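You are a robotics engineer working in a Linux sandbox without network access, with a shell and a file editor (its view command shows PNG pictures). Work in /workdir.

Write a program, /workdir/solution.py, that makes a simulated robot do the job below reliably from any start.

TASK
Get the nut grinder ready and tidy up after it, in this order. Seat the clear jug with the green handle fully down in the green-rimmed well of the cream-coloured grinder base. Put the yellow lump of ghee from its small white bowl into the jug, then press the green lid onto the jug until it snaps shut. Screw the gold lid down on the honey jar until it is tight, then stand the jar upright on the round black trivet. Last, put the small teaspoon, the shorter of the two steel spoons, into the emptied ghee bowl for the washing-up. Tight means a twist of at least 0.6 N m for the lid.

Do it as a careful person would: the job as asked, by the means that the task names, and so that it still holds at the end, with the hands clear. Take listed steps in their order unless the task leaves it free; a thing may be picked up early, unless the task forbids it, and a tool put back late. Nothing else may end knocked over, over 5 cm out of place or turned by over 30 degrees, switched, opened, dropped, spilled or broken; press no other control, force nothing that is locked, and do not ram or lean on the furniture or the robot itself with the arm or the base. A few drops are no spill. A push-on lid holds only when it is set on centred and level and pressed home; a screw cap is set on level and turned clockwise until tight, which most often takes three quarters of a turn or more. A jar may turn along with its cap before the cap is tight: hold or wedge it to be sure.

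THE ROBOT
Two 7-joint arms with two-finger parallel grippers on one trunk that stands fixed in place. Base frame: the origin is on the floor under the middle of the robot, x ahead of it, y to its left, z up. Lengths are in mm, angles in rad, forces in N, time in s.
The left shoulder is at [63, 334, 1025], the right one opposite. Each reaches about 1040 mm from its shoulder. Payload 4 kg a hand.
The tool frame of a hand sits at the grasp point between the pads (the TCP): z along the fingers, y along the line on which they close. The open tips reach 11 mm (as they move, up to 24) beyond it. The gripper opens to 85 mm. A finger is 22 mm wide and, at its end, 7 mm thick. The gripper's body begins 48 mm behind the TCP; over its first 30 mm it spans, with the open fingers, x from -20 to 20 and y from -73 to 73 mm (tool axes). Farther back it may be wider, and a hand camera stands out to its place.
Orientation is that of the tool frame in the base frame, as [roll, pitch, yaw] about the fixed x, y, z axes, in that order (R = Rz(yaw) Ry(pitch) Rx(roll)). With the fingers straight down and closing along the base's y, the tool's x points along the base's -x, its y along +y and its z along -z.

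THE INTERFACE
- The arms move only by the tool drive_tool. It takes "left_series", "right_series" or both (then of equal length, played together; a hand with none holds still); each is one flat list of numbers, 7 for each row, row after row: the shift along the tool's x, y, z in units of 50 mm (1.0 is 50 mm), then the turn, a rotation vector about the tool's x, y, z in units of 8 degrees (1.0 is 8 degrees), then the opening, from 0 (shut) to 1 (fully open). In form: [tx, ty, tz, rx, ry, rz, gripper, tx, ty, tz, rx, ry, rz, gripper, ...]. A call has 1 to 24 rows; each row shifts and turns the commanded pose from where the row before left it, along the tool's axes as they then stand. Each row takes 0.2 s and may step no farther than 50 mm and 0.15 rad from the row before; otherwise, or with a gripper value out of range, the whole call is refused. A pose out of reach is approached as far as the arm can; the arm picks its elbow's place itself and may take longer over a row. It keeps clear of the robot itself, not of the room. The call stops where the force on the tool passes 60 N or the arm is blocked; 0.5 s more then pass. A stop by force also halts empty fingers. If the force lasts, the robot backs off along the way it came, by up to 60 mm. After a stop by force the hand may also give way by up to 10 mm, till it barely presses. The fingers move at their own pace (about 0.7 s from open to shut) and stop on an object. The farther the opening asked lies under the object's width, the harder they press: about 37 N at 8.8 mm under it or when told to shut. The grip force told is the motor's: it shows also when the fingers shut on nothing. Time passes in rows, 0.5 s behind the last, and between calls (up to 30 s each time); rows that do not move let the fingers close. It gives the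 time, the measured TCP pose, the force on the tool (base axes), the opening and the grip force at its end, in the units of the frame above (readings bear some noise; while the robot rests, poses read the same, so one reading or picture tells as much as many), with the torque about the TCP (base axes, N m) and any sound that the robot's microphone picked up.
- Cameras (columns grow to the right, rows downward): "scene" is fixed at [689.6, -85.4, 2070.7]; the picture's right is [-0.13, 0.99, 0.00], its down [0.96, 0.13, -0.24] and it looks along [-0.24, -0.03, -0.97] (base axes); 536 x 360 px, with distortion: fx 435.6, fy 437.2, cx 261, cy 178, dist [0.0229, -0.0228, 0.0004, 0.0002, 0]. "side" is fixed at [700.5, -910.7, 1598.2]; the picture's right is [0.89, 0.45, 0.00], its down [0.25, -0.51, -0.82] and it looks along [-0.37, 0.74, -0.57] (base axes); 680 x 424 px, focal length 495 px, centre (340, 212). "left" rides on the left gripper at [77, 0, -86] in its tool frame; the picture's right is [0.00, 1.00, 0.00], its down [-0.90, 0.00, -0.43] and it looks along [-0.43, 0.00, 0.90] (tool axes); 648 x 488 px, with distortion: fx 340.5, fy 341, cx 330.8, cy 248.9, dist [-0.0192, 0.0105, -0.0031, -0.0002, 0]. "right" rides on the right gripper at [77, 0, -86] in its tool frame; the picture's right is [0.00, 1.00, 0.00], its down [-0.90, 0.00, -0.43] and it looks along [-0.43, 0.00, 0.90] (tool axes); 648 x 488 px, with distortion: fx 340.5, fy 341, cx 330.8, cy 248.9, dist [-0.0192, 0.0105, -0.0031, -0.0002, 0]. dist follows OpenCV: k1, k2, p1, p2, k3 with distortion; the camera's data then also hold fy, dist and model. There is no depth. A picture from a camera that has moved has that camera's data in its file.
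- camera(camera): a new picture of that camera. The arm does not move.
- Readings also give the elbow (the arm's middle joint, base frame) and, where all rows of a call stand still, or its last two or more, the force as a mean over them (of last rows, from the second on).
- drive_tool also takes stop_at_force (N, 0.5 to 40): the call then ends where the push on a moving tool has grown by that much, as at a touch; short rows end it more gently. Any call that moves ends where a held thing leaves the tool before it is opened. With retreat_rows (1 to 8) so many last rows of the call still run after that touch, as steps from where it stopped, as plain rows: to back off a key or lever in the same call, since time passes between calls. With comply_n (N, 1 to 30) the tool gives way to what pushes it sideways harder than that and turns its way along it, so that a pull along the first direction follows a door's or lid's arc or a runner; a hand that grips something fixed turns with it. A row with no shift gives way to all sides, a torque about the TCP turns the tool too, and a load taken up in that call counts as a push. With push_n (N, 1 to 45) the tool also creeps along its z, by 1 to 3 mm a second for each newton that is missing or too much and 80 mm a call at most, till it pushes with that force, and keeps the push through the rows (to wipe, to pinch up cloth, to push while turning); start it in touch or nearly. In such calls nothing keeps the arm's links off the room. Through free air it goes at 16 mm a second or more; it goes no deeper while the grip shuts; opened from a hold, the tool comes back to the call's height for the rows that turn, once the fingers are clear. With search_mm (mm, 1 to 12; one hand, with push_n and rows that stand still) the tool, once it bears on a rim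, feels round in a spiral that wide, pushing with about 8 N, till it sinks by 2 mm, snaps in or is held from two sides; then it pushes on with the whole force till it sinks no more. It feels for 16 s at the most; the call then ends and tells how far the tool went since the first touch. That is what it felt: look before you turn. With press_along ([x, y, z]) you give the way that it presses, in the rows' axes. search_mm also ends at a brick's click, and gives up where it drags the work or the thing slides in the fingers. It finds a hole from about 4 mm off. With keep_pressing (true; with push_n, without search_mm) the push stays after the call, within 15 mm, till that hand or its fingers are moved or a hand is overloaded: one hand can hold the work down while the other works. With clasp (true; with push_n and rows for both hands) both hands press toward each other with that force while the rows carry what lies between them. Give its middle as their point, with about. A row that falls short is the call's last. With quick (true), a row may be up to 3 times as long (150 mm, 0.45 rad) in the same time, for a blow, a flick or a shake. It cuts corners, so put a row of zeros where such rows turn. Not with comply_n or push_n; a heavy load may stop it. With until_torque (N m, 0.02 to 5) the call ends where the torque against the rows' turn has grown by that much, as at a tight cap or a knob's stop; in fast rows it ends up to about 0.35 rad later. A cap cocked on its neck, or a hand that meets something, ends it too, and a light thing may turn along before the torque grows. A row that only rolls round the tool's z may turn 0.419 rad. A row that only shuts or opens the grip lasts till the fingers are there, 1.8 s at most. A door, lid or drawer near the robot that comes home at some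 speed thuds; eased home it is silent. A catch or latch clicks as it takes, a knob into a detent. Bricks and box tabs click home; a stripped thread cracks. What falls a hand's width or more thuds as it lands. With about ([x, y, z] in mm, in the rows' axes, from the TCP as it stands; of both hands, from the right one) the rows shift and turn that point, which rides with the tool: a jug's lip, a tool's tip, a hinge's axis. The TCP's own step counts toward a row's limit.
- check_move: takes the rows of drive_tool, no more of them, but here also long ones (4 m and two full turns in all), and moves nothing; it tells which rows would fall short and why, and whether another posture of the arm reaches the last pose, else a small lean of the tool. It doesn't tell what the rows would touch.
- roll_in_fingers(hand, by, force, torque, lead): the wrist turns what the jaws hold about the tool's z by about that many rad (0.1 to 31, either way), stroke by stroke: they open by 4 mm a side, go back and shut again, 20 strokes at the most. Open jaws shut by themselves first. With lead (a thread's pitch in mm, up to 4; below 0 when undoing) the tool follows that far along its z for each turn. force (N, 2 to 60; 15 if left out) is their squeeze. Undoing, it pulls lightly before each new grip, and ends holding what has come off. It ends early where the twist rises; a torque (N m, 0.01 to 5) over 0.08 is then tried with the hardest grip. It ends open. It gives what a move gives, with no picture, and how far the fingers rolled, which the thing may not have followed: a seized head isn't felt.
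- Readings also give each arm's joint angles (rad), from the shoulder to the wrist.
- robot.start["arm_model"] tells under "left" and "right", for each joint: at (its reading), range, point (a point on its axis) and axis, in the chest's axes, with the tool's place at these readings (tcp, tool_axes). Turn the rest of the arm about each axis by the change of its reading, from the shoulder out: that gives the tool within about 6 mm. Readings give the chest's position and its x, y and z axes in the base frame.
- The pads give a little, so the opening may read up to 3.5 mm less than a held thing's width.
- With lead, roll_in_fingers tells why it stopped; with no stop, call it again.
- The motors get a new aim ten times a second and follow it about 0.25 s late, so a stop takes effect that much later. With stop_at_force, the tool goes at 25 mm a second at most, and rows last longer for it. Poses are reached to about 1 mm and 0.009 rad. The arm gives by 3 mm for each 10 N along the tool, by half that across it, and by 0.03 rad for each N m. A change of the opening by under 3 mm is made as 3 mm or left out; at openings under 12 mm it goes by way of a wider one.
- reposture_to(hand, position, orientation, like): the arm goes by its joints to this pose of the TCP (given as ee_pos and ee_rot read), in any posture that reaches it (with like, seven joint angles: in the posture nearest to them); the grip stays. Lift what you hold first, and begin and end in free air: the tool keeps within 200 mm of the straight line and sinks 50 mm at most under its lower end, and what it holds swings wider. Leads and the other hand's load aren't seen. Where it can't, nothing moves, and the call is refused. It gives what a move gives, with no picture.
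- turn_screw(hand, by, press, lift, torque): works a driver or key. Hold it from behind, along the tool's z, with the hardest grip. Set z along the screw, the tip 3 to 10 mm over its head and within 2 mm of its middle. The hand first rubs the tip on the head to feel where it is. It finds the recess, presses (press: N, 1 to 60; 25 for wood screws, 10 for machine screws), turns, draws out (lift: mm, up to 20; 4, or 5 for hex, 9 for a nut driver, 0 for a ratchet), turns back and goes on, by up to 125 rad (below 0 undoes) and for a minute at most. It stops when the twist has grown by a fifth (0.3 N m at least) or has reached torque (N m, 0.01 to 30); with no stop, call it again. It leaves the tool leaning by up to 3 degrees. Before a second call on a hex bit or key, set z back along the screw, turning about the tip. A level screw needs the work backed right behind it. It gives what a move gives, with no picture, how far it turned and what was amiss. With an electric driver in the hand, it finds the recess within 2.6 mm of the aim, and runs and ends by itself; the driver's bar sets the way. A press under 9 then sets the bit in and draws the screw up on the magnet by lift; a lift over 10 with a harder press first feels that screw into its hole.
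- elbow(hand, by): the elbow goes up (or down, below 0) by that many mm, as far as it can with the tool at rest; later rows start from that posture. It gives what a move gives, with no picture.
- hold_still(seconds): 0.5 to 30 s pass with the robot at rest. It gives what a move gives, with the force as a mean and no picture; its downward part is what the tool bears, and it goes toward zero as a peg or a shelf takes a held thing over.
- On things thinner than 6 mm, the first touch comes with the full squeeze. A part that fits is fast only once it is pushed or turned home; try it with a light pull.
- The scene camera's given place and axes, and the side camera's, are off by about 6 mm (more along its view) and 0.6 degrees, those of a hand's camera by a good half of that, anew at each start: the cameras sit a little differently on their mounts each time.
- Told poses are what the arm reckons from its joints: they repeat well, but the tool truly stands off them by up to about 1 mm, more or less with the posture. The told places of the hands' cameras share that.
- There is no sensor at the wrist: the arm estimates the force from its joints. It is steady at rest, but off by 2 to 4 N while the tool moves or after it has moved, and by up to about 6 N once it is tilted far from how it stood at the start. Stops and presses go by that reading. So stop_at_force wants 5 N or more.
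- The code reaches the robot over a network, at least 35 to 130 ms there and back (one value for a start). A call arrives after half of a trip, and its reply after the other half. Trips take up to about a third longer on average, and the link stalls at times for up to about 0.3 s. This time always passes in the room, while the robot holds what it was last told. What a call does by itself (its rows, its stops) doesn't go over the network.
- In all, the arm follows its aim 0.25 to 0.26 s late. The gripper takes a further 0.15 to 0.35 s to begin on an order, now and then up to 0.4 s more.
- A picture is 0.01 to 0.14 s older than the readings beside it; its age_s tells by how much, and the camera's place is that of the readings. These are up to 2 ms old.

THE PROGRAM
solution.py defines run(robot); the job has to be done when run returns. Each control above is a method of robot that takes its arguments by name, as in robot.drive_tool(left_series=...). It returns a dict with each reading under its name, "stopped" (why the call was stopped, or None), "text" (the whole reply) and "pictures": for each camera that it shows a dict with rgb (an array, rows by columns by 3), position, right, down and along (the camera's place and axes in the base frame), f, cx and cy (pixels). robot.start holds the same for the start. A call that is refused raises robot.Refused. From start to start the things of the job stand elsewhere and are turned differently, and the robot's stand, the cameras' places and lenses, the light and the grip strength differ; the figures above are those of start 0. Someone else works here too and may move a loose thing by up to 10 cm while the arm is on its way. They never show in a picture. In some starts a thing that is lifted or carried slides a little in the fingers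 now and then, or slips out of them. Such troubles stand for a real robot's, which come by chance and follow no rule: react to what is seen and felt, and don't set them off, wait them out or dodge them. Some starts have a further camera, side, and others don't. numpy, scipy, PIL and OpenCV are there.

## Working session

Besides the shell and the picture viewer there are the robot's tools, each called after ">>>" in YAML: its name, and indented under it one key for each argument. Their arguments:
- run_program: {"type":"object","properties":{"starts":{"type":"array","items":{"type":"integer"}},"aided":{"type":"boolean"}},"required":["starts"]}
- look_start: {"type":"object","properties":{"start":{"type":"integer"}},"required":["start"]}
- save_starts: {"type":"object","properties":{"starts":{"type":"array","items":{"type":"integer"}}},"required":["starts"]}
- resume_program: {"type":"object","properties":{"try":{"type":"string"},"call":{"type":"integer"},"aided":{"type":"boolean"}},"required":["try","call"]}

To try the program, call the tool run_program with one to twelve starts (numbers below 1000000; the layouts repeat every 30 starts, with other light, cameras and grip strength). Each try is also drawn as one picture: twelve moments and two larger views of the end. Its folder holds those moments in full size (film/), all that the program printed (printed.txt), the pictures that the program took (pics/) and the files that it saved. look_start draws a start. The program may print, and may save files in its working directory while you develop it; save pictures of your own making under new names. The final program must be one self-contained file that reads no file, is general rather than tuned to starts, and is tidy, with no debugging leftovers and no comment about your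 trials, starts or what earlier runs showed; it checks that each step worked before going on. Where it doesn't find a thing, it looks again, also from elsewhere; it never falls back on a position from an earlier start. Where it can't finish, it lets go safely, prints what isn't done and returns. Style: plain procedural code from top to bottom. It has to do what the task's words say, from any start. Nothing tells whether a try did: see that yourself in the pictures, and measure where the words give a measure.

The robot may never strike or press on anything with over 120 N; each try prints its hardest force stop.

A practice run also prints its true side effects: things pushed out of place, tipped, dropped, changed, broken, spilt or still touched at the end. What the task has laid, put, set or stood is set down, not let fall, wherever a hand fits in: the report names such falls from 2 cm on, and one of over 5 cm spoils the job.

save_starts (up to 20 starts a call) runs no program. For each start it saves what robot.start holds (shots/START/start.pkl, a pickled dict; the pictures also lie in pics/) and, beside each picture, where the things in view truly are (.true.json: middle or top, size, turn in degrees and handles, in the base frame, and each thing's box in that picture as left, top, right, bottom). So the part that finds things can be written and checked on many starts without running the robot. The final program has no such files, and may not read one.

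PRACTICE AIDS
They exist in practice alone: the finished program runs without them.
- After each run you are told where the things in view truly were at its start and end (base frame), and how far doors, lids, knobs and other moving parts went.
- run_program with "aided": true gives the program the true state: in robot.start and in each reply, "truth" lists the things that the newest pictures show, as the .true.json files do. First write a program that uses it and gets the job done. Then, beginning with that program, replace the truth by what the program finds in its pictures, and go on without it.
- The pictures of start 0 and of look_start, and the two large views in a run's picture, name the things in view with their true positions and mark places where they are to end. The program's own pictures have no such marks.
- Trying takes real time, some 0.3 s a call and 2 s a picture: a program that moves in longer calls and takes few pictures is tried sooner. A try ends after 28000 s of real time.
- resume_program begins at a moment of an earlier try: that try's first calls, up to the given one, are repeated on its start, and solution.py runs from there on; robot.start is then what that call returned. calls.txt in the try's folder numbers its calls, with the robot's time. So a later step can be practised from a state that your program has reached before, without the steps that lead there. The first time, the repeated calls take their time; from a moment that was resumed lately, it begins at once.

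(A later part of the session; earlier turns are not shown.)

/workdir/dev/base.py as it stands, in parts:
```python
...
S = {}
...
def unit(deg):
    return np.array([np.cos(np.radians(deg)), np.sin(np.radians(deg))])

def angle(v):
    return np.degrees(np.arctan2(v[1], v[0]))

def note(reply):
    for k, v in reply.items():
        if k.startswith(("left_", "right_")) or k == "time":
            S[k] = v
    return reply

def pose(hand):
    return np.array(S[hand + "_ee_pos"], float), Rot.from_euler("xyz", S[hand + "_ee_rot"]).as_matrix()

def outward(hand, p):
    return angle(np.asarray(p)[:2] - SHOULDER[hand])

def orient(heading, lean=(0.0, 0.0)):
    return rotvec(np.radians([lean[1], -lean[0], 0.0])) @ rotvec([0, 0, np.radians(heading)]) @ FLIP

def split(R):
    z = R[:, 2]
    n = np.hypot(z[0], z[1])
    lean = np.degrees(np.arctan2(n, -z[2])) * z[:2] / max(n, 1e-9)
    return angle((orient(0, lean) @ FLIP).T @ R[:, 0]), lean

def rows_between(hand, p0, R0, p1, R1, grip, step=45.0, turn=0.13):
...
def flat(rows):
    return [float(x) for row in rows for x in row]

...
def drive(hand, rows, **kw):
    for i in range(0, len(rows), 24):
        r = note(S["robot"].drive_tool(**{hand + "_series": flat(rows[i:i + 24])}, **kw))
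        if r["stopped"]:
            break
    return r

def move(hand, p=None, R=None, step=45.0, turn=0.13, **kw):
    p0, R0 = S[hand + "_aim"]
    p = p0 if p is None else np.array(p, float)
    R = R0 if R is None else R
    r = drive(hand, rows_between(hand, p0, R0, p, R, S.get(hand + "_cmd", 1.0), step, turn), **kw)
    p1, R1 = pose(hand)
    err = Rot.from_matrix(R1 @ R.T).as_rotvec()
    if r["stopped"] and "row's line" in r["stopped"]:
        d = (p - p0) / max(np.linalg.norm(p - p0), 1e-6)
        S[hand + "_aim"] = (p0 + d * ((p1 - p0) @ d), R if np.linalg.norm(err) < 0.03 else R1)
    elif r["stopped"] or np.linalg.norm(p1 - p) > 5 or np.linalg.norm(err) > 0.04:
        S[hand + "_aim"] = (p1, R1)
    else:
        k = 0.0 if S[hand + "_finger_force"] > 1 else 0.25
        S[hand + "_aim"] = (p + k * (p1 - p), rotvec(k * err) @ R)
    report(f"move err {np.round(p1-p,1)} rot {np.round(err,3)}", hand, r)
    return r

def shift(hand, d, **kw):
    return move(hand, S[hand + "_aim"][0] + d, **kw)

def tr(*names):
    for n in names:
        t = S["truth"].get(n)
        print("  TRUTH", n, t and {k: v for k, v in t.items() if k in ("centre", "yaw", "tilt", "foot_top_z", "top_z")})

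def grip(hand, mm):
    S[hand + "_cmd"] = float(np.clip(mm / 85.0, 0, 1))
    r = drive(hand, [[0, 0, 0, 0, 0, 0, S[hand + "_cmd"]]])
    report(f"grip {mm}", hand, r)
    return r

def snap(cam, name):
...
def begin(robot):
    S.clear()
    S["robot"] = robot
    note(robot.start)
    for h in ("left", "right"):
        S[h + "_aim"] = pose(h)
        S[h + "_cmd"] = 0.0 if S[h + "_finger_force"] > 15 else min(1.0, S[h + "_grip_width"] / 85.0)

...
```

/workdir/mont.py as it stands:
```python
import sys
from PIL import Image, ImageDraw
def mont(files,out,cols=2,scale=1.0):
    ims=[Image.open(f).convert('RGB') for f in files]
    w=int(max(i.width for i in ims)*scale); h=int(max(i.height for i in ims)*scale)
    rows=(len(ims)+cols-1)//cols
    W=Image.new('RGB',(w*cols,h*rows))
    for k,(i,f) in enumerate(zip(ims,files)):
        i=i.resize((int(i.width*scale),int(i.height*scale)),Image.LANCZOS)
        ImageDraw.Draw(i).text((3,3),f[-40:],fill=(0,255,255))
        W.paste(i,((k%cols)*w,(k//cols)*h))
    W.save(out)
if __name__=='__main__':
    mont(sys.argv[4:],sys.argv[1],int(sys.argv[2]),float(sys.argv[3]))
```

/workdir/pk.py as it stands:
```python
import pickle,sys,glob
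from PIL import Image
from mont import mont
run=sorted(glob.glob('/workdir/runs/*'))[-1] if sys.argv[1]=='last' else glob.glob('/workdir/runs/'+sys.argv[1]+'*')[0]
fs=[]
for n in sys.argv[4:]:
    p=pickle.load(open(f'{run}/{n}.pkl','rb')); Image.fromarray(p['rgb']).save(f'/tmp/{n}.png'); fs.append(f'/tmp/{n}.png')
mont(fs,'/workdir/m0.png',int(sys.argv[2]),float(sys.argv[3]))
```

View /workdir/m0.png

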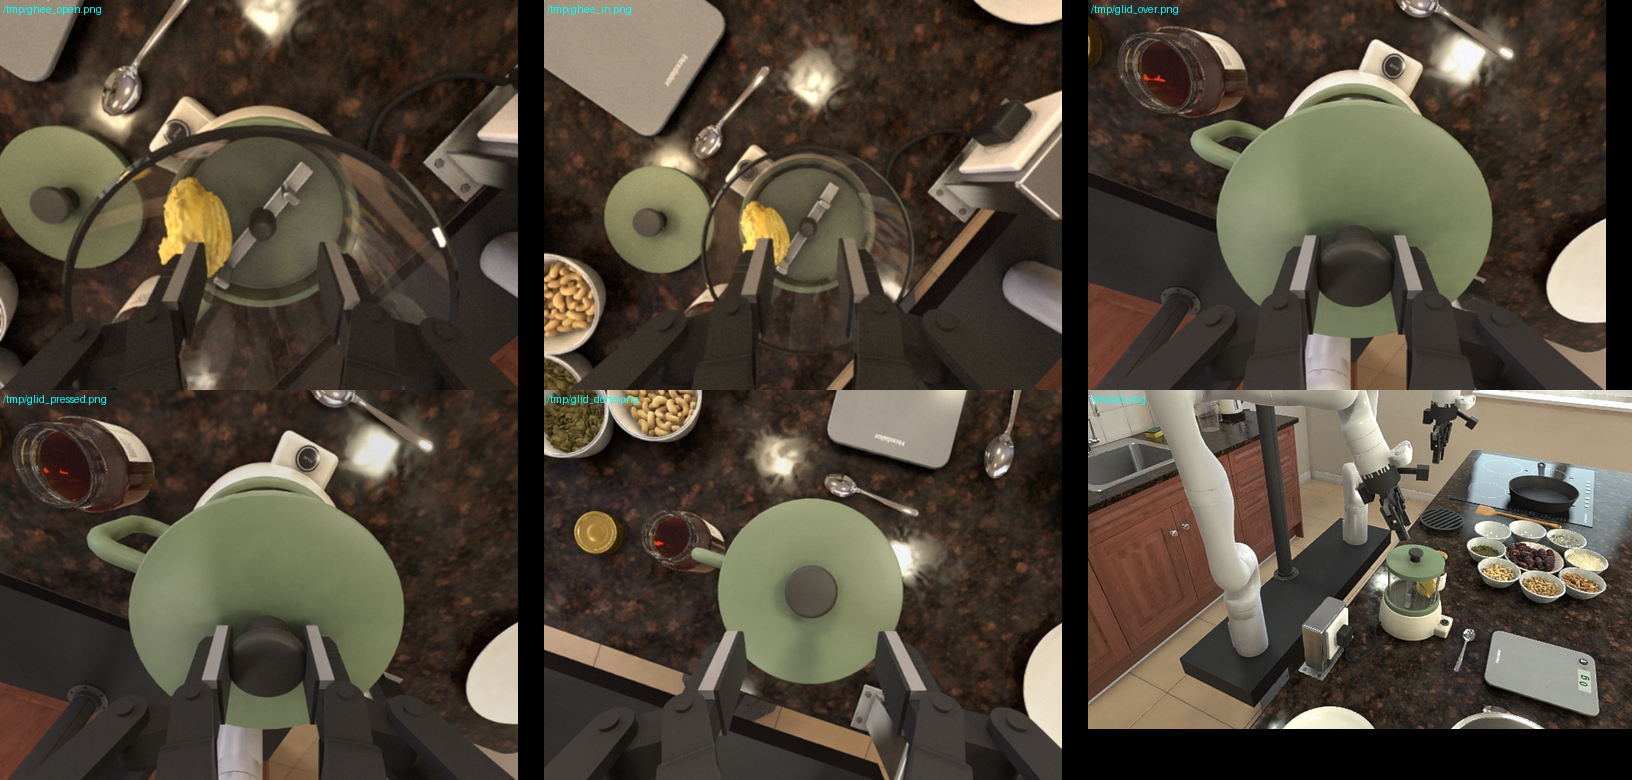

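```bash
cd /workdir/dev && tail -3 ../runs/007_start0/calls.txt; cat > e5.py <<'E'
def chk(hand, p, R):
    p0, R0 = S[hand + "_aim"]
    rows = rows_between(hand, p0, R0, np.array(p, float), R, S[hand + "_cmd"])
    r = S["robot"].check_move(**{hand + "_series": flat(rows[:24])})
    print("CHECK", r["text"], [k for k in r])

def run(robot):
    begin(robot)
    grip("left", 85)
    move("left", [350, 480, 1200], orient(-20))
    az = outward("right", [460, 110])
    move("right", [400, -100, 1200], orient(az, 15 * unit(az)))
    grip("right", 76)
    move("right", [440, 90, 1100], orient(90, 15 * unit(az)))
    move("right", [460, 110, 960], orient(90))
    move("right", [460, 110, 921], orient(90), step=10, stop_at_force=5)
    grip("right", 0)
    snap("right", "lid_grip"); tr("lid")
    move("right", [450, 100, 980], orient(90), step=20)
    snap("right", "lid_lift"); tr("lid")
    move("right", [330, 0, 1100], orient(45), step=30)
    move("right", [280, -200, 1180], orient(0), step=30)
    psi = -75
    R = orient(psi, 78 * unit(psi))
    jar = np.array([486, -28, 947.0])
    move("left", [420, 200, 1100], orient(psi, 30 * unit(psi)))
    move("left", jar - 110 * R[:, 2] + [0, 0, 50], R)
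    move("left", jar - 70 * R[:, 2], R, step=25)
    snap("left", "jar_pre"); tr("honey jar")
    move("left", jar - 5 * R[:, 2], R, step=15)
    grip("left", 0)
    snap("left", "jar_grip"); tr("honey jar")
    shift("left", [0, 0, 15], step=10)
    spot = np.array([410, 50, 947.0])
    psi = -90
    R = orient(psi, 78 * unit(psi))
    move("left", spot - 5 * R[:, 2] + [0, 0, 15], R, step=15, turn=0.08)
    shift("left", [0, 0, -20], step=3, stop_at_force=5)
    snap("left", "jar_spot"); tr("honey jar")
    print(S["left_joint angles"], S["left_elbow"])
    move("right", [330, -100, 1180], orient(-60))
    chk("right", [410, 50, 1080], orient(-90))
    move("right", [400, 40, 1130], orient(-90, 5 * unit(45)))
    move("right", [410, 50, 1060], orient(-90))
    chk("right", [410, 50, 1005], orient(-90))
    chk("right", [410, 50, 1005], orient(-50))
    chk("right", [410, 50, 1005], orient(-125))
    chk("right", [410, 50, 1005], orient(-20))
    move("right", [410, 50, 1027], orient(-90), step=15)
    snap("left", "both"); tr("honey jar", "lid")
    snap("right", "both_r")
    snap("side", "s1")
    snap("scene", "s2")
    print(S["right_joint angles"])
E
cat base.py e5.py > ../solution.py
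```

```text
98 131.1 s drive_tool
99 131.2 s camera
100 131.3 s camera
```

>>> resume_program:
  try: "007_start0"
  call: 100
  aided: true

```text
start 0: the program ran to its end; ended at 176 s after 37 calls; force stops 0; side effects: honey jar is still touched; honey jar/cap is still touched; picture: runs/008_start0/film.png
truly, at the start (base frame, mm): grinder jug middle [570.0, -378.0, 955.0], turned 90.0 degrees; grinder well top [480.0, -190.0, 973.0], turned 90.0 degrees; ghee lump middle [584.0, 285.0, 919.0]; honey jar middle [486.0, -28.0, 948.0], turned 128.0 degrees; trivet middle [400.0, 341.0, 909.0], turned -114.0 degrees; teaspoon middle [630.0, -230.0, 907.0], turned 90.0 degrees; ghee bowl middle [585.0, 285.0, 925.0], turned 90.0 degrees; lid middle [460.0, 110.0, 907.0], turned 90.0 degrees; nut grinder plug middle [387.0, -380.0, 978.0], turned 90.0 degrees; side plate middle [480.0, -600.0, 910.0], turned 90.0 degrees; pumpkin seed bowl middle [590.0, 169.0, 925.0], turned 90.0 degrees; nut grinder middle [493.0, -190.0, 944.0], turned 90.0 degrees; cashew bowl middle [646.0, 68.0, 925.0], turned 90.0 degrees; grinder lid middle [620.0, -70.0, 918.0], turned 90.0 degrees; date middle [674.0, 179.0, 947.0], turned 87.0 degrees; date middle [674.0, 157.0, 936.0], turned 113.0 degrees
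truly, at the end (base frame, mm): grinder jug middle [480.0, -168.0, 1029.0], turned 91.0 degrees; honey jar middle [410.0, 50.0, 948.0], turned 112.0 degrees; trivet middle [400.0, 341.0, 909.0], turned -114.0 degrees; teaspoon middle [630.0, -230.0, 907.0], turned 90.0 degrees; ghee bowl middle [585.0, 285.0, 925.0], turned 90.0 degrees; lid middle [408.0, 52.0, 1013.0], turned -90.0 degrees; pumpkin seed bowl middle [590.0, 169.0, 925.0], turned 90.0 degrees; cashew bowl middle [646.0, 68.0, 925.0], turned 90.0 degrees; nut grinder middle [493.0, -190.0, 944.0], turned 90.0 degrees; grinder lid middle [480.0, -190.0, 1093.0], turned 90.0 degrees; date middle [674.0, 157.0, 936.0], turned 113.0 degrees; date middle [674.0, 179.0, 947.0], turned 87.0 degrees; pulse key middle [569.0, -190.0, 931.0], slid to -0.0 (shut 0.0, open 2.0); date middle [657.0, 213.0, 941.0], turned 90.0 degrees; date middle [671.0, 205.0, 923.0], turned 74.0 degrees; date middle [697.0, 153.0, 925.0], turned 136.0 degrees
truly, parts that move: grinder beater turns from 0 (shut) to 360 (open) degrees: -0.1 at the start, -0.1 to 5.8 on the way, 5.5 at the end; pulse key slides from 0 (shut) to 2 (open) mm: -0 at the start, -0 to -0 on the way, -0 at the end
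op_z': [900.0, 996.0]}
move err [-0.3  0.1  0.6] rot [-0.002  0.001 -0.001] left p [484.4, -23.2, 948.6] F [1.9, -1.7, -2.8] M [-0.37, 0.08, -0.23] w 85.2 ff 0.0 t 159.4 []
grip 0 left p [484.8, -22.9, 948.7] F [1.1, -2.9, -2.5] M [-0.42, -0.05, -0.05] w 68.8 ff 36.6 t 161.1 []
  TRUTH honey jar {'centre': [486.0, -28.0, 948.0], 'yaw': 127.0, 'tilt': 0, 'foot_top_z': [900.0, 996.0]}
move err [ 0.4  0.6 -0.7] rot [-0.002  0.002  0.001] left p [485.1, -22.7, 962.5] F [1.9, -2.2, -7.5] M [-0.29, 0.02, -0.27] w 68.8 ff 36.7 t 162.2 []
move err [-0.1  0.5 -0.6] rot [ 0.003 -0.001  0.002] left p [409.9, 55.4, 962.4] F [1.0, -2.1, -7.1] M [-0.1, -0.09, -0.23] w 68.8 ff 36.6 t 164.4 []
move err [0.3 0.5 5.6] rot [ 0.002 -0.001  0.001] left p [410.3, 55.4, 948.6] F [3.4, -0.7, -5.5] M [-0.09, 0.14, -0.46] w 68.8 ff 36.2 t 166.5 ["stopped in row 7 (left hand): the force on the tool changed by as much as was asked; the commanded pose now lies on the row's line, as far along as the tool got"]
  TRUTH honey jar {'centre': [410.0, 50.0, 948.0], 'yaw': 112.0, 'tilt': 0, 'foot_top_z': [900.0, 997.0]}
[0.159, 0.801, 0.333, 2.196, -1.503, 1.607, 2.986] [359.9, 286.9, 1316.0]
move err [0.4 0.8 0.6] rot [0.004 0.004 0.007] right p [330.4, -99.2, 1180.6] F [-0.8, 0.8, -0.5] M [0.02, -0.04, -0.3] w 58.8 ff 36.0 t 169.2 []
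CHECK every row is in reach ['stopped', 'text', 'every row is in reach', 'truth', 'pictures']
move err [-0.4  0.   1.6] rot [-0.001 -0.001  0.005] right p [399.6, 40.0, 1131.6] F [-0.7, -1.3, -0.9] M [0.35, -0.2, -0.22] w 58.8 ff 36.9 t 171.6 []
move err [-0.6  0.9  1.7] rot [0.005 0.004 0.004] right p [409.4, 50.9, 1061.7] F [-0.5, 0.0, -0.9] M [0.35, -0.15, -0.26] w 58.8 ff 36.9 t 173.4 []
CHECK every row is in reach ['stopped', 'text', 'every row is in reach', 'truth', 'pictures']
CHECK every row is in reach ['stopped', 'text', 'every row is in reach', 'truth', 'pictures']
CHECK every row is in reach ['stopped', 'text', 'every row is in reach', 'truth', 'pictures']
CHECK every row is in reach ['stopped', 'text', 'every row is in reach', 'truth', 'pictures']
move err [-0.8  0.5  1.4] rot [0.005 0.004 0.004] right p [409.2, 50.5, 1028.4] F [-1.5, 0.0, 0.0] M [0.27, -0.2, -0.01] w 58.8 ff 37.3 t 175.0 []
  TRUTH honey jar {'centre': [410.0, 50.0, 948.0], 'yaw': 112.0, 'tilt': 0, 'foot_top_z': [900.0, 997.0]}
  TRUTH lid {'centre': [409.0, 51.0, 1014.0], 'yaw': -90.0, 'tilt': 1, 'foot_top_z': [1006.0, 1021.0]}
[0.841, 0.511, 0.033, 1.23, -0.023, 1.398, -2.375]
```

```bash
cd /workdir; cat $(ls -d runs/* | tail -1)/printed.txt | sed 's/the commanded pose now.*//; s/rot \[[^]]*\]//' | cut -c1-200 | head -18 ; python3 pk.py last 3 0.85 lid_grip jar_pre jar_grip jar_spot both both_r s1 s2
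```

```text
grip 85 left p [399.7, 199.8, 1200.2] F [0.1, 0.0, -1.0] M [-0.06, -0.02, -0.08] w 85.2 ff 0.0 t 132.9 []
move err [-0.4  0.3 -0.1]  left p [349.6, 480.3, 1199.9] F [-0.7, -1.6, -0.9] M [0.13, -0.17, -0.27] w 85.2 ff 0.1 t 134.9 []
move err [0.3 0.1 0.1]  right p [400.3, -99.9, 1200.1] F [-0.3, -0.1, -1.1] M [0.25, -0.16, -0.1] w 60.8 ff 0.1 t 136.6 []
grip 76 right p [400.3, -100.0, 1200.0] F [-0.5, -0.5, -0.9] M [0.27, -0.19, -0.07] w 76.8 ff 0.0 t 137.8 []
move err [-0.3  1.5 -0.3]  right p [439.7, 91.5, 1099.7] F [-0.9, -0.5, -0.9] M [0.29, -0.22, -0.1] w 76.8 ff 0.0 t 139.7 []
move err [-0.6  0.2  0. ]  right p [459.4, 110.2, 960.0] F [-1.2, -0.7, -1.5] M [0.36, 0.01, -0.18] w 76.8 ff 0.0 t 141.3 []
move err [-0.2  0.   0. ]  right p [459.8, 110.0, 921.0] F [-1.0, -1.6, -0.1] M [0.45, -0.19, 0.01] w 76.8 ff 0.1 t 143.4 []
grip 0 right p [459.8, 109.7, 922.0] F [-1.3, -1.3, -0.5] M [0.41, -0.23, -0.06] w 58.8 ff 36.4 t 145.1 []
  TRUTH lid {'centre': [459.0, 110.0, 907.0], 'yaw': 90.0, 'tilt': 0, 'foot_top_z': [900.0, 914.0]}
move err [0.5 0.4 0.6]  right p [450.5, 100.4, 980.6] F [-0.5, 0.0, -1.5] M [0.02, -0.19, -0.28] w 58.8 ff 37.0 t 146.8 []
  TRUTH lid {'centre': [450.0, 100.0, 966.0], 'yaw': 90.0, 'tilt': 0, 'foot_top_z': [959.0, 973.0]}
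move err [0.1 0.3 0.3]  right p [330.1, 0.3, 1100.3] F [0.1, -0.5, -1.9] M [0.22, 0.05, -0.1] w 58.8 ff 36.7 t 148.9 []
move err [0.2 0.3 0.5]  right p [280.2, -199.7, 1180.5] F [-0.6, 0.6, -0.5] M [0.06, -0.13, -0.09] w 58.8 ff 37.0 t 151.9 []
move err [ 0.1 -0.4 -0.9]  left p [420.1, 199.6, 1099.1] F [0.8, 0.1, -1.1] M [-0.14, 0.15, -0.18] w 85.2 ff 0.1 t 154.3 []
move err [0.1 0.2 0.5]  left p [458.3, 76.1, 1020.4] F [1.2, -0.6, -0.2] M [-0.18, 0.03, -0.14] w 85.2 ff 0.0 t 156.5 []
move err [ 0.2 -0.2  0.3]  left p [468.5, 37.9, 961.9] F [1.1, -1.9, -1.3] M [-0.24, 0.15, -0.05] w 85.2 ff 0.0 t 157.7 []
  TRUTH honey jar {'centre': [486.0, -28.0, 948.0], 'yaw': 128.0, 'tilt': 0, 'foot_top_z': [900.0, 996.0]}
move err [-0.3  0.1  0.6]  left p [484.4, -23.2, 948.6] F [1.9, -1.7, -2.8] M [-0.37, 0.08, -0.23] w 85.2 ff 0.0 t 159.4 []
```

View /workdir/m0.png

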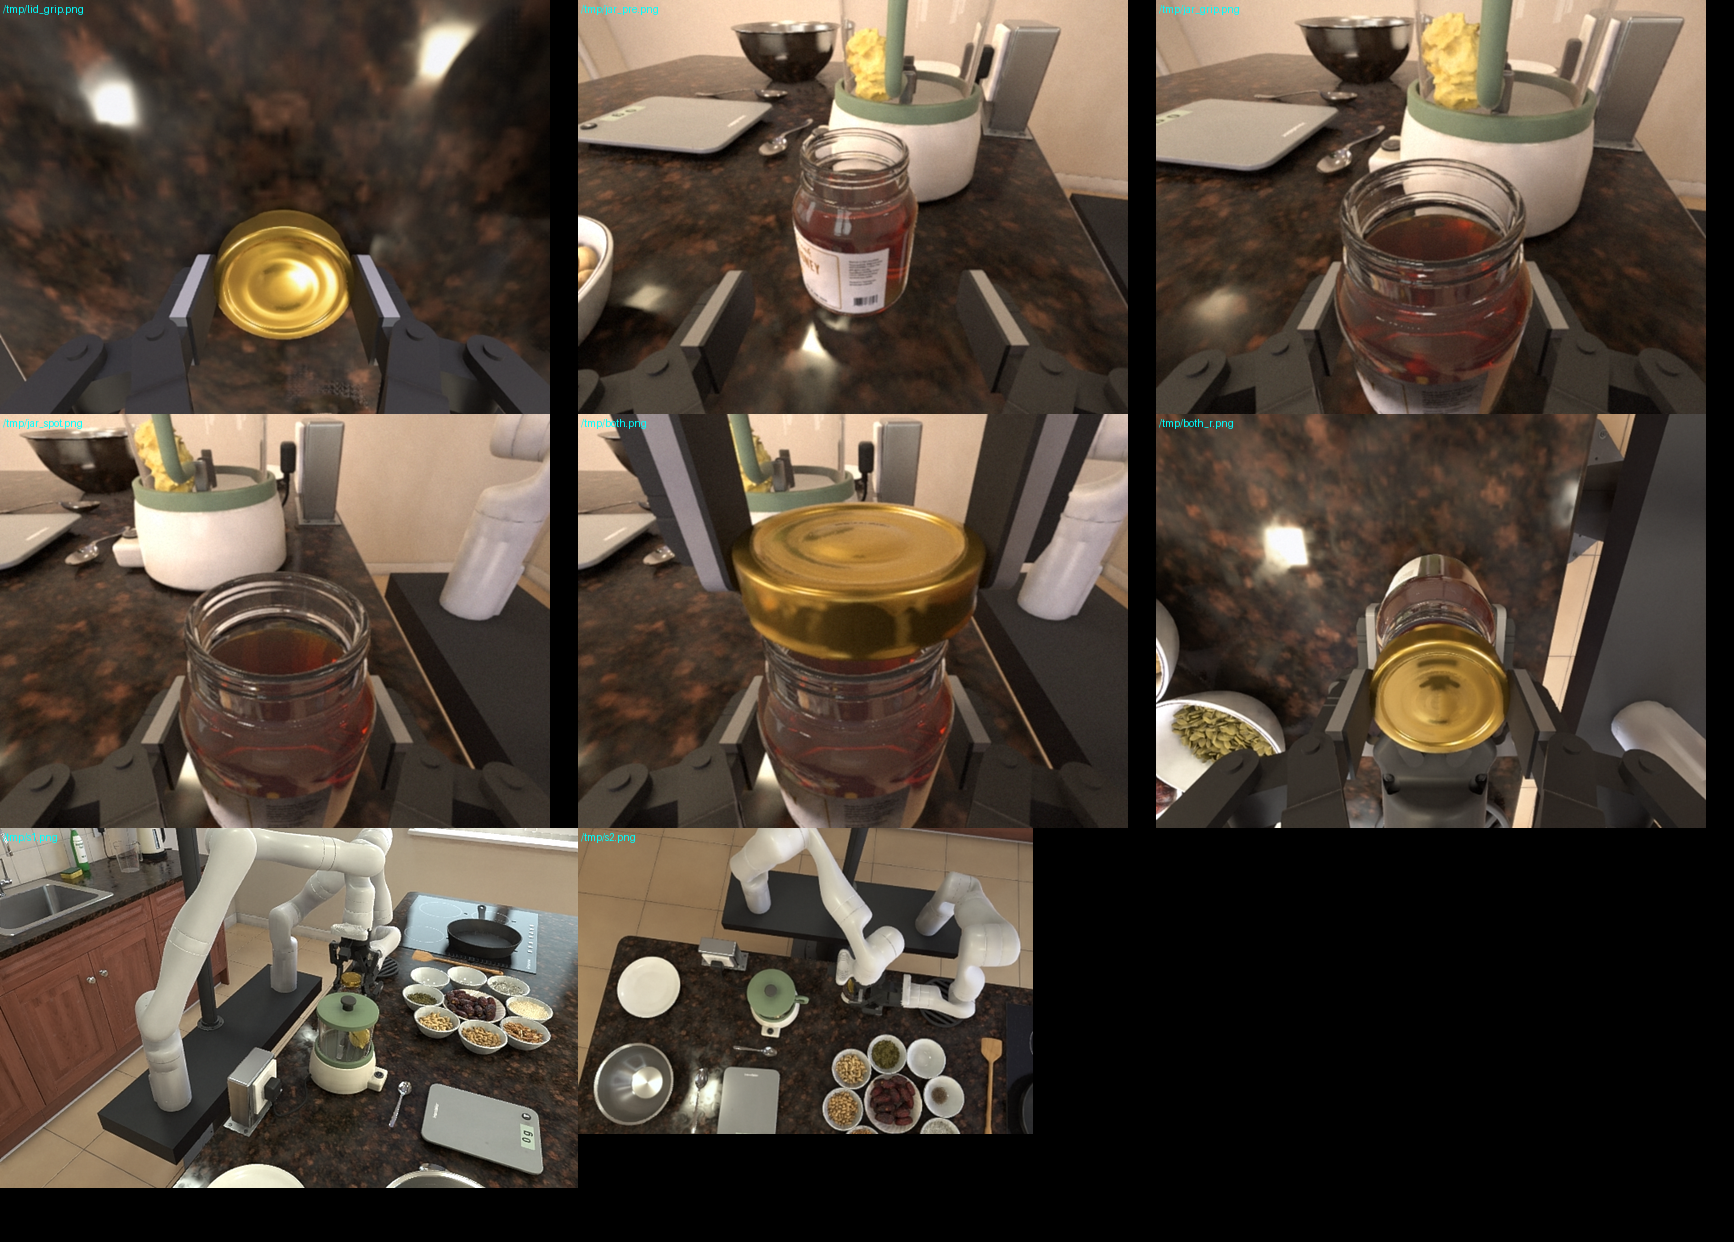

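```bash
cd /workdir/dev && tail -1 ../runs/008_start0/calls.txt; python3 - <<'E'
s=open('base.py').read()
s=s.replace('''elif r["stopped"] or np.linalg.norm(p1 - p) > 5 or np.linalg.norm(err) > 0.04:''','''elif r["stopped"] or "push_n" in kw or np.linalg.norm(p1 - p) > 15 or np.linalg.norm(err) > 0.08:''')
s=s.replace("k = 0.0 if S[hand + \"_finger_force\"] > 1 else 0.25","k = 0.25 if np.linalg.norm(p1 - p) < 2 and np.linalg.norm(S[hand + '_force']) < 3 else 0.0")
open('base.py','w').write(s)
E
cat > e6.py <<'E'
def lm():
    print("    left F", S["left_force"], "M", S["left_moment"], S["left_ee_rot"], "| right head", round(split(pose("right")[1])[0], 1), S["right_joint angles"][6])

def run(robot):
    begin(robot)
    move("right", [410.5, 49.5, 1020], orient(-55), step=15)
    move("right", [410.5, 49.5, 995], orient(-55), step=2, stop_at_force=5); lm()
    snap("left", "touch"); tr("honey jar", "lid")
    for k in range(9):
        r = move("right", None, orient(-118), turn=0.1, push_n=6, until_torque=0.8); lm()
        snap("left", f"t{k}"); tr("honey jar", "lid")
        if r["stopped"]:
            print(r["text"])
            break
        grip("right", 70)
        move("right", None, orient(-55)); lm()
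        grip("right", 0)
E
cat base.py e6.py > ../solution.py
```

```text
137 175.4 s camera
```

>>> resume_program:
  try: "008_start0"
  call: 137
  aided: true

```text
start 0: the program ran to its end; ended at 215 s after 25 calls; force stops 0; side effects: honey jar is still touched; honey jar/cap is still touched; picture: runs/009_start0/film.png
truly, at the start (base frame, mm): grinder jug middle [570.0, -378.0, 955.0], turned 90.0 degrees; grinder well top [480.0, -190.0, 973.0], turned 90.0 degrees; ghee lump middle [584.0, 285.0, 919.0]; honey jar middle [486.0, -28.0, 948.0], turned 128.0 degrees; trivet middle [400.0, 341.0, 909.0], turned -114.0 degrees; teaspoon middle [630.0, -230.0, 907.0], turned 90.0 degrees; ghee bowl middle [585.0, 285.0, 925.0], turned 90.0 degrees; lid middle [460.0, 110.0, 907.0], turned 90.0 degrees; nut grinder plug middle [387.0, -380.0, 978.0], turned 90.0 degrees; side plate middle [480.0, -600.0, 910.0], turned 90.0 degrees; pumpkin seed bowl middle [590.0, 169.0, 925.0], turned 90.0 degrees; nut grinder middle [493.0, -190.0, 944.0], turned 90.0 degrees; cashew bowl middle [646.0, 68.0, 925.0], turned 90.0 degrees; grinder lid middle [620.0, -70.0, 918.0], turned 90.0 degrees; date middle [674.0, 179.0, 947.0], turned 87.0 degrees; date middle [674.0, 157.0, 936.0], turned 113.0 degrees
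truly, at the end (base frame, mm): grinder jug middle [480.0, -168.0, 1029.0], turned 91.0 degrees; honey jar middle [410.0, 50.0, 948.0], turned 108.0 degrees; trivet middle [400.0, 341.0, 909.0], turned -114.0 degrees; teaspoon middle [630.0, -230.0, 907.0], turned 90.0 degrees; ghee bowl middle [585.0, 285.0, 925.0], turned 90.0 degrees; lid middle [410.0, 50.0, 993.0], turned 47.0 degrees; pumpkin seed bowl middle [590.0, 169.0, 925.0], turned 90.0 degrees; cashew bowl middle [646.0, 68.0, 925.0], turned 90.0 degrees; nut grinder middle [493.0, -190.0, 944.0], turned 90.0 degrees; grinder lid middle [480.0, -190.0, 1093.0], turned 90.0 degrees; date middle [674.0, 157.0, 936.0], turned 113.0 degrees; date middle [674.0, 179.0, 947.0], turned 87.0 degrees; pulse key middle [569.0, -190.0, 931.0], slid to -0.0 (shut 0.0, open 2.0); date middle [657.0, 213.0, 941.0], turned 90.0 degrees; date middle [671.0, 205.0, 923.0], turned 74.0 degrees; date middle [697.0, 153.0, 925.0], turned 136.0 degrees
truly, parts that move: pulse key slides from 0 (shut) to 2 (open) mm: -0 at the start, -0 to -0 on the way, -0 at the end
 -1.574] | right head -55.1 -1.799
grip 0 right p [411.3, 49.4, 998.2] F [-1.0, -0.3, 0.3] M [0.27, -0.19, -0.07] w 59.2 ff 36.7 t 204.8 []
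move err [-0.2 -0.3 -3.6] rot [-0.001 -0.001  0.01 ] right p [410.6, 49.3, 997.6] F [0.0, -0.5, 5.6] M [0.08, -0.1, 0.3] w 59.2 ff 36.6 t 207.6 []
    left F [2.8, -2.1, -7.5] M [-0.25, 0.1, -0.77] [-3.138, -1.36, -1.587] | right head -117.4 -2.78
  TRUTH honey jar {'centre': [410.0, 50.0, 948.0], 'yaw': 111.0, 'tilt': 0, 'foot_top_z': [900.0, 996.0]}
  TRUTH lid {'centre': [410.0, 50.0, 993.0], 'yaw': 54.0, 'tilt': 0, 'foot_top_z': [986.0, 1000.0]}
grip 70 right p [411.0, 49.2, 994.4] F [-0.4, 0.2, -0.4] M [0.16, -0.07, -0.16] w 70.0 ff 0.1 t 209.2 []
move err [ 0.3  0.3 -2.8] rot [-0.005 -0.002 -0.012] right p [410.9, 49.6, 994.8] F [-1.6, -0.5, -0.1] M [0.28, -0.06, -0.18] w 70.0 ff 0.0 t 211.6 []
    left F [2.6, -2.3, -7.3] M [-0.13, 0.08, -0.48] [-3.138, -1.358, -1.574] | right head -55.7 -1.803
grip 0 right p [410.8, 49.6, 994.7] F [-1.8, -0.5, 0.1] M [0.26, -0.03, -0.18] w 58.8 ff 36.9 t 213.6 []
move err [ 0.2  0.6 -2.8] rot [-0.005  0.006  0.958] right p [410.8, 49.9, 994.8] F [-0.7, 0.1, -2.4] M [0.22, -0.03, -0.59] w 58.8 ff 36.9 t 214.7 ['stopped in row 3 (right hand): the torque grew by the amount asked; the commanded pose is now the measured one']
    left F [1.4, -2.4, -7.6] M [-0.28, 0.02, 0.15] [-3.129, -1.358, -1.59] | right head -63.1 -1.92
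  TRUTH honey jar {'centre': [410.0, 50.0, 948.0], 'yaw': 108.0, 'tilt': 0, 'foot_top_z': [900.0, 996.0]}
  TRUTH lid {'centre': [410.0, 50.0, 993.0], 'yaw': 47.0, 'tilt': 0, 'foot_top_z': [986.0, 1000.0]}
time: 214.7
left_ee_pos: [410.4, 55.2, 949.0]
left_ee_rot: [-3.129, -1.358, -1.59]
left_force: [1.4, -2.4, -7.6]
left_moment: [-0.28, 0.02, 0.15]
left_grip_width: 68.0
left_finger_force: 34.7
left_joint angles: [0.159, 0.799, 0.332, 2.189, -1.496, 1.606, 2.983]
left_elbow: [359.9, 288.0, 1317.0]
right_ee_pos: [410.8, 49.9, 994.8]
right_ee_rot: [3.136, -0.005, -1.101]
right_force: [-0.7, 0.1, -2.4]
right_moment: [0.22, -0.03, -0.59]
right_grip_width: 58.8
right_finger_force: 36.9
right_joint angles: [0.836, 0.538, 0.019, 1.299, -0.007, 1.312, -1.92]
right_elbow: [208.9, -174.0, 1386.1]
right joints allow a turn about the tool's z of: [1.92, -5.76]
chest position: [-0.0, 0.1, 1024.9]
chest axes: [[1.0, 0.0, -0.0001], [0.0, 1.0, 0.0], [0.0001, 0.0, 1.0]]
stopped in row 3 (right hand): the torque grew by the amount asked; the commanded pose is now the measured one
```

```bash
cd /workdir; cat $(ls -d runs/* | tail -1)/printed.txt | sed 's/rot \[[^]]*\]//' | cut -c1-400 | head -70
```

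```text
move err [0.3 0.1 0.3]  right p [410.8, 49.6, 1020.3] F [-0.7, -0.7, -0.3] M [0.29, -0.11, -0.31] w 58.8 ff 36.8 t 177.1 []
move err [ 0.6  0.3 15.4]  right p [411.1, 49.8, 1010.4] F [-0.9, -0.2, 0.9] M [0.01, -0.16, -0.2] w 58.8 ff 37.0 t 179.1 ["stopped in row 7 (right hand): the force on the tool changed by as much as was asked; the commanded pose now lies on the row's line, as far along as the tool got"]
    left F [2.4, -1.9, -7.2] M [-0.1, 0.08, -0.39] [-3.138, -1.36, -1.572] | right head -55.2 -1.824
  TRUTH honey jar {'centre': [410.0, 50.0, 948.0], 'yaw': 112.0, 'tilt': 0, 'foot_top_z': [900.0, 996.0]}
  TRUTH lid {'centre': [410.0, 50.0, 996.0], 'yaw': -55.0, 'tilt': 0, 'foot_top_z': [988.0, 1003.0]}
move err [ 0.4  0.2 -0.6]  right p [410.9, 49.7, 1009.8] F [-1.2, -2.1, 6.4] M [0.17, 0.13, -0.14] w 58.8 ff 36.7 t 182.1 []
    left F [2.7, -1.1, -8.4] M [-0.29, 0.15, -0.41] [3.141, -1.359, -1.569] | right head -117.7 -2.808
  TRUTH honey jar {'centre': [410.0, 51.0, 948.0], 'yaw': 112.0, 'tilt': 0, 'foot_top_z': [900.0, 996.0]}
  TRUTH lid {'centre': [410.0, 51.0, 995.0], 'yaw': -118.0, 'tilt': 0, 'foot_top_z': [988.0, 1002.0]}
grip 70 right p [410.8, 50.0, 1005.8] F [0.0, -0.5, 0.2] M [0.13, 0.03, -0.21] w 70.4 ff 0.0 t 183.4 []
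move err [-0.3 -0.2 -4.2]  right p [410.6, 49.5, 1005.6] F [0.2, 0.4, 0.3] M [0.12, -0.01, -0.21] w 70.4 ff 0.0 t 185.8 []
    left F [2.4, -3.0, -8.2] M [-0.26, 0.11, -0.45] [-3.136, -1.36, -1.574] | right head -55.2 -1.813
grip 0 right p [411.1, 49.6, 1006.5] F [-0.1, 0.4, 0.2] M [0.22, -0.13, -0.25] w 59.6 ff 36.4 t 187.9 []
move err [-0.2  0.2 -4.1]  right p [410.7, 49.9, 1005.7] F [-2.1, -2.0, 6.0] M [0.4, -0.22, -0.04] w 59.6 ff 36.8 t 190.7 []
    left F [2.7, -2.2, -8.7] M [-0.29, 0.17, -0.34] [-3.14, -1.361, -1.572] | right head -118.2 -2.813
  TRUTH honey jar {'centre': [410.0, 51.0, 948.0], 'yaw': 112.0, 'tilt': 0, 'foot_top_z': [900.0, 996.0]}
  TRUTH lid {'centre': [410.0, 51.0, 994.0], 'yaw': 179.0, 'tilt': 0, 'foot_top_z': [987.0, 1001.0]}
grip 70 right p [410.8, 49.7, 1001.6] F [-0.9, 0.1, -1.0] M [0.21, -0.13, 0.08] w 70.4 ff 0.0 t 192.2 []
move err [-0.1 -0.5 -4.1]  right p [410.6, 49.4, 1001.6] F [-0.2, -0.5, -0.1] M [0.15, -0.07, -0.17] w 70.4 ff 0.0 t 194.6 []
    left F [0.7, -2.3, -8.1] M [-0.25, 0.02, -0.19] [-3.137, -1.359, -1.574] | right head -55.2 -1.806
grip 0 right p [411.0, 49.4, 1001.9] F [-0.6, -0.4, 0.1] M [0.12, -0.14, -0.16] w 58.8 ff 36.8 t 196.3 []
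move err [ 0.1 -0.3 -4.5]  right p [410.8, 49.6, 1001.2] F [-1.5, -1.0, 5.7] M [0.29, -0.11, 0.05] w 58.8 ff 36.7 t 199.1 []
    left F [3.3, -1.5, -7.3] M [-0.26, 0.17, -0.45] [3.14, -1.36, -1.569] | right head -118.1 -2.794
  TRUTH honey jar {'centre': [410.0, 51.0, 948.0], 'yaw': 112.0, 'tilt': 0, 'foot_top_z': [900.0, 996.0]}
  TRUTH lid {'centre': [410.0, 50.0, 993.0], 'yaw': 116.0, 'tilt': 0, 'foot_top_z': [986.0, 1000.0]}
grip 70 right p [411.0, 49.9, 997.1] F [-0.7, -0.3, -0.1] M [0.27, -0.18, 0.04] w 70.4 ff 0.1 t 200.5 []
move err [ 0.3 -0.4 -3.4]  right p [411.1, 49.2, 997.8] F [-1.1, -0.5, -0.1] M [0.26, -0.13, -0.05] w 70.4 ff 0.1 t 202.9 []
    left F [2.2, -1.5, -7.7] M [-0.23, 0.04, -0.38] [-3.136, -1.359, -1.574] | right head -55.1 -1.799
grip 0 right p [411.3, 49.4, 998.2] F [-1.0, -0.3, 0.3] M [0.27, -0.19, -0.07] w 59.2 ff 36.7 t 204.8 []
move err [-0.2 -0.3 -3.6]  right p [410.6, 49.3, 997.6] F [0.0, -0.5, 5.6] M [0.08, -0.1, 0.3] w 59.2 ff 36.6 t 207.6 []
    left F [2.8, -2.1, -7.5] M [-0.25, 0.1, -0.77] [-3.138, -1.36, -1.587] | right head -117.4 -2.78
  TRUTH honey jar {'centre': [410.0, 50.0, 948.0], 'yaw': 111.0, 'tilt': 0, 'foot_top_z': [900.0, 996.0]}
  TRUTH lid {'centre': [410.0, 50.0, 993.0], 'yaw': 54.0, 'tilt': 0, 'foot_top_z': [986.0, 1000.0]}
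grip 70 right p [411.0, 49.2, 994.4] F [-0.4, 0.2, -0.4] M [0.16, -0.07, -0.16] w 70.0 ff 0.1 t 209.2 []
move err [ 0.3  0.3 -2.8]  right p [410.9, 49.6, 994.8] F [-1.6, -0.5, -0.1] M [0.28, -0.06, -0.18] w 70.0 ff 0.0 t 211.6 []
    left F [2.6, -2.3, -7.3] M [-0.13, 0.08, -0.48] [-3.138, -1.358, -1.574] | right head -55.7 -1.803
grip 0 right p [410.8, 49.6, 994.7] F [-1.8, -0.5, 0.1] M [0.26, -0.03, -0.18] w 58.8 ff 36.9 t 213.6 []
move err [ 0.2  0.6 -2.8]  right p [410.8, 49.9, 994.8] F [-0.7, 0.1, -2.4] M [0.22, -0.03, -0.59] w 58.8 ff 36.9 t 214.7 ['stopped in row 3 (right hand): the torque grew by the amount asked; the commanded pose is now the measured one']
    left F [1.4, -2.4, -7.6] M [-0.28, 0.02, 0.15] [-3.129, -1.358, -1.59] | right head -63.1 -1.92
  TRUTH honey jar {'centre': [410.0, 50.0, 948.0], 'yaw': 108.0, 'tilt': 0, 'foot_top_z': [900.0, 996.0]}
  TRUTH lid {'centre': [410.0, 50.0, 993.0], 'yaw': 47.0, 'tilt': 0, 'foot_top_z': [986.0, 1000.0]}
time: 214.7
left_ee_pos: [410.4, 55.2, 949.0]
left_ee_rot: [-3.129, -1.358, -1.59]
left_force: [1.4, -2.4, -7.6]
left_moment: [-0.28, 0.02, 0.15]
left_grip_width: 68.0
left_finger_force: 34.7
left_joint angles: [0.159, 0.799, 0.332, 2.189, -1.496, 1.606, 2.983]
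left_elbow: [359.9, 288.0, 1317.0]
right_ee_pos: [410.8, 49.9, 994.8]
right_ee_rot: [3.136, -0.005, -1.101]
right_force: [-0.7, 0.1, -2.4]
right_moment: [0.22, -0.03, -0.59]
right_grip_width: 58.8
right_finger_force: 36.9
right_joint angles: [0.836, 0.538, 0.019, 1.299, -0.007, 1.312, -1.92]
right_elbow: [208.9, -174.0, 1386.1]
right joints allow a turn about the tool's z of: [1.92, -5.76]
chest position: [-0.0, 0.1, 1024.9]
chest axes: [[1.0, 0.0, -0.0001], [0.0, 1.0, 0.0], [0.0001, 0.0, 1.0]]
stopped in row 3 (right hand): the torque grew by the amount asked; the commanded pose is now the measured one
```

```bash
cd /workdir/dev && tail -5 ../runs/009_start0/calls.txt; cat > e7.py <<'E'
def run(robot):
    begin(robot)
    h0 = split(pose("right")[1])[0]
    for k in range(1, 22):
        drive("right", [[0, 0, 0, 0, 0, 1.0 / 8, 0.0]])
        r = S["last"] = note(robot.hold_still(seconds=0.5))
        s = ""
        if k % 3 == 0:
            snap("left", "x"); s = (S["truth"]["lid"]["yaw"], S["truth"]["honey jar"]["yaw"])
        print(k, "turned", round(h0 - split(pose("right")[1])[0], 2), "Mr", S["right_moment"][2], "Ml", S["left_moment"][2], "left head", round(angle(pose("left")[1][:, 2]), 2), S["left_grip_width"], S["right_grip_width"], s, [l for l in r["text"].split("\n") if "heard" in l])
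    grip("right", 70)
    print(S["right_moment"], S["left_moment"])
    snap("left", "x"); tr("honey jar", "lid")
E
cat base.py e7.py > ../solution.py
```

```text
158 209.2 s drive_tool
159 211.6 s drive_tool
160 213.6 s drive_tool
161 214.7 s drive_tool
162 214.8 s camera
```

>>> resume_program:
  try: "009_start0"
  call: 160
  aided: true

```text
start 0: the program ran to its end; ended at 257 s after 51 calls; force stops 0; side effects: honey jar is still touched; picture: runs/010_start0/film.png
truly, at the start (base frame, mm): grinder jug middle [570.0, -378.0, 955.0], turned 90.0 degrees; grinder well top [480.0, -190.0, 973.0], turned 90.0 degrees; ghee lump middle [584.0, 285.0, 919.0]; honey jar middle [486.0, -28.0, 948.0], turned 128.0 degrees; trivet middle [400.0, 341.0, 909.0], turned -114.0 degrees; teaspoon middle [630.0, -230.0, 907.0], turned 90.0 degrees; ghee bowl middle [585.0, 285.0, 925.0], turned 90.0 degrees; lid middle [460.0, 110.0, 907.0], turned 90.0 degrees; nut grinder plug middle [387.0, -380.0, 978.0], turned 90.0 degrees; side plate middle [480.0, -600.0, 910.0], turned 90.0 degrees; pumpkin seed bowl middle [590.0, 169.0, 925.0], turned 90.0 degrees; nut grinder middle [493.0, -190.0, 944.0], turned 90.0 degrees; cashew bowl middle [646.0, 68.0, 925.0], turned 90.0 degrees; grinder lid middle [620.0, -70.0, 918.0], turned 90.0 degrees; date middle [674.0, 179.0, 947.0], turned 87.0 degrees; date middle [674.0, 157.0, 936.0], turned 113.0 degrees
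truly, at the end (base frame, mm): grinder jug middle [480.0, -168.0, 1029.0], turned 91.0 degrees; honey jar middle [410.0, 51.0, 948.0], turned 107.0 degrees; trivet middle [400.0, 341.0, 909.0], turned -114.0 degrees; teaspoon middle [630.0, -230.0, 907.0], turned 90.0 degrees; ghee bowl middle [585.0, 285.0, 925.0], turned 90.0 degrees; lid middle [410.0, 51.0, 993.0], turned 39.0 degrees; pumpkin seed bowl middle [590.0, 169.0, 925.0], turned 90.0 degrees; cashew bowl middle [646.0, 68.0, 925.0], turned 90.0 degrees; nut grinder middle [493.0, -190.0, 944.0], turned 90.0 degrees; grinder lid middle [480.0, -190.0, 1093.0], turned 90.0 degrees; date middle [674.0, 157.0, 936.0], turned 113.0 degrees; date middle [674.0, 179.0, 947.0], turned 87.0 degrees; date middle [657.0, 213.0, 941.0], turned 90.0 degrees; pulse key middle [569.0, -190.0, 931.0], slid to -0.0 (shut 0.0, open 2.0); date middle [671.0, 205.0, 923.0], turned 74.0 degrees; date middle [697.0, 153.0, 925.0], turned 136.0 degrees
truly, parts that move: pulse key slides from 0 (shut) to 2 (open) mm: -0 at the start, -0 to -0 on the way, -0 at the end
1 turned 0.29 Mr 0.34 Ml -0.9 left head -90.09 68.8 58.8  []
2 turned 1.09 Mr 0.41 Ml -1.0 left head -89.71 68.8 58.8  []
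3 turned 2.12 Mr 0.37 Ml -1.05 left head -89.82 68.8 58.8 (52.0, 112.0) []
4 turned 3.09 Mr 0.39 Ml -1.11 left head -89.82 68.8 58.8  []
5 turned 3.9 Mr 0.51 Ml -1.13 left head -90.05 68.8 58.8  []
6 turned 4.58 Mr 0.59 Ml -1.2 left head -90.2 68.8 58.8 (50.0, 112.0) []
7 turned 5.61 Mr 0.73 Ml -1.4 left head -89.91 68.8 58.8  []
8 turned 6.82 Mr 0.6 Ml -1.13 left head -89.51 68.4 58.8  []
9 turned 8.94 Mr 0.15 Ml -0.52 left head -89.58 68.0 58.8 (46.0, 109.0) []
10 turned 9.28 Mr 0.21 Ml -0.49 left head -89.88 68.0 58.8  []
11 turned 9.74 Mr 0.68 Ml -1.04 left head -89.86 68.0 58.8  []
12 turned 11.0 Mr 0.63 Ml -1.01 left head -89.79 67.6 58.8 (44.0, 107.0) []
13 turned 11.92 Mr 0.65 Ml -1.08 left head -89.8 67.6 58.8  []
14 turned 12.43 Mr 0.75 Ml -1.11 left head -89.96 67.2 58.8  []
15 turned 13.58 Mr 0.87 Ml -1.38 left head -90.2 67.2 59.2 (42.0, 105.0) []
16 turned 14.61 Mr 0.86 Ml -1.45 left head -90.07 67.2 59.2  []
17 turned 15.47 Mr 0.98 Ml -1.48 left head -90.19 67.2 59.2  []
18 turned 16.27 Mr 1.02 Ml -1.63 left head -90.31 67.2 59.2 (39.0, 105.0) []
19 turned 17.3 Mr 1.07 Ml -1.61 left head -90.37 67.2 59.2  []
20 turned 18.11 Mr 1.04 Ml -1.44 left head -90.48 67.2 59.2  []
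21 turned 19.31 Mr 0.99 Ml -1.53 left head -90.43 67.2 59.2 (37.0, 105.0) []
grip 70 right p [410.6, 49.4, 993.5] F [0.0, 0.3, -1.3] M [0.24, 0.11, -0.07] w 70.0 ff 0.1 t 257.1 []
[0.24, 0.11, -0.07] [-0.36, 0.04, -0.38]
  TRUTH honey jar {'centre': [410.0, 51.0, 948.0], 'yaw': 107.0, 'tilt': 0, 'foot_top_z': [900.0, 996.0]}
  TRUTH lid {'centre': [410.0, 51.0, 993.0], 'yaw': 39.0, 'tilt': 0, 'foot_top_z': [986.0, 1000.0]}
```

```bash
cd /workdir; cat $(ls -d runs/* | tail -1)/printed.txt | cut -c1-200
```

```text
1 turned 0.29 Mr 0.34 Ml -0.9 left head -90.09 68.8 58.8  []
2 turned 1.09 Mr 0.41 Ml -1.0 left head -89.71 68.8 58.8  []
3 turned 2.12 Mr 0.37 Ml -1.05 left head -89.82 68.8 58.8 (52.0, 112.0) []
4 turned 3.09 Mr 0.39 Ml -1.11 left head -89.82 68.8 58.8  []
5 turned 3.9 Mr 0.51 Ml -1.13 left head -90.05 68.8 58.8  []
6 turned 4.58 Mr 0.59 Ml -1.2 left head -90.2 68.8 58.8 (50.0, 112.0) []
7 turned 5.61 Mr 0.73 Ml -1.4 left head -89.91 68.8 58.8  []
8 turned 6.82 Mr 0.6 Ml -1.13 left head -89.51 68.4 58.8  []
9 turned 8.94 Mr 0.15 Ml -0.52 left head -89.58 68.0 58.8 (46.0, 109.0) []
10 turned 9.28 Mr 0.21 Ml -0.49 left head -89.88 68.0 58.8  []
11 turned 9.74 Mr 0.68 Ml -1.04 left head -89.86 68.0 58.8  []
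12 turned 11.0 Mr 0.63 Ml -1.01 left head -89.79 67.6 58.8 (44.0, 107.0) []
13 turned 11.92 Mr 0.65 Ml -1.08 left head -89.8 67.6 58.8  []
14 turned 12.43 Mr 0.75 Ml -1.11 left head -89.96 67.2 58.8  []
15 turned 13.58 Mr 0.87 Ml -1.38 left head -90.2 67.2 59.2 (42.0, 105.0) []
16 turned 14.61 Mr 0.86 Ml -1.45 left head -90.07 67.2 59.2  []
17 turned 15.47 Mr 0.98 Ml -1.48 left head -90.19 67.2 59.2  []
18 turned 16.27 Mr 1.02 Ml -1.63 left head -90.31 67.2 59.2 (39.0, 105.0) []
19 turned 17.3 Mr 1.07 Ml -1.61 left head -90.37 67.2 59.2  []
20 turned 18.11 Mr 1.04 Ml -1.44 left head -90.48 67.2 59.2  []
21 turned 19.31 Mr 0.99 Ml -1.53 left head -90.43 67.2 59.2 (37.0, 105.0) []
grip 70 right p [410.6, 49.4, 993.5] F [0.0, 0.3, -1.3] M [0.24, 0.11, -0.07] w 70.0 ff 0.1 t 257.1 []
[0.24, 0.11, -0.07] [-0.36, 0.04, -0.38]
  TRUTH honey jar {'centre': [410.0, 51.0, 948.0], 'yaw': 107.0, 'tilt': 0, 'foot_top_z': [900.0, 996.0]}
  TRUTH lid {'centre': [410.0, 51.0, 993.0], 'yaw': 39.0, 'tilt': 0, 'foot_top_z': [986.0, 1000.0]}
```

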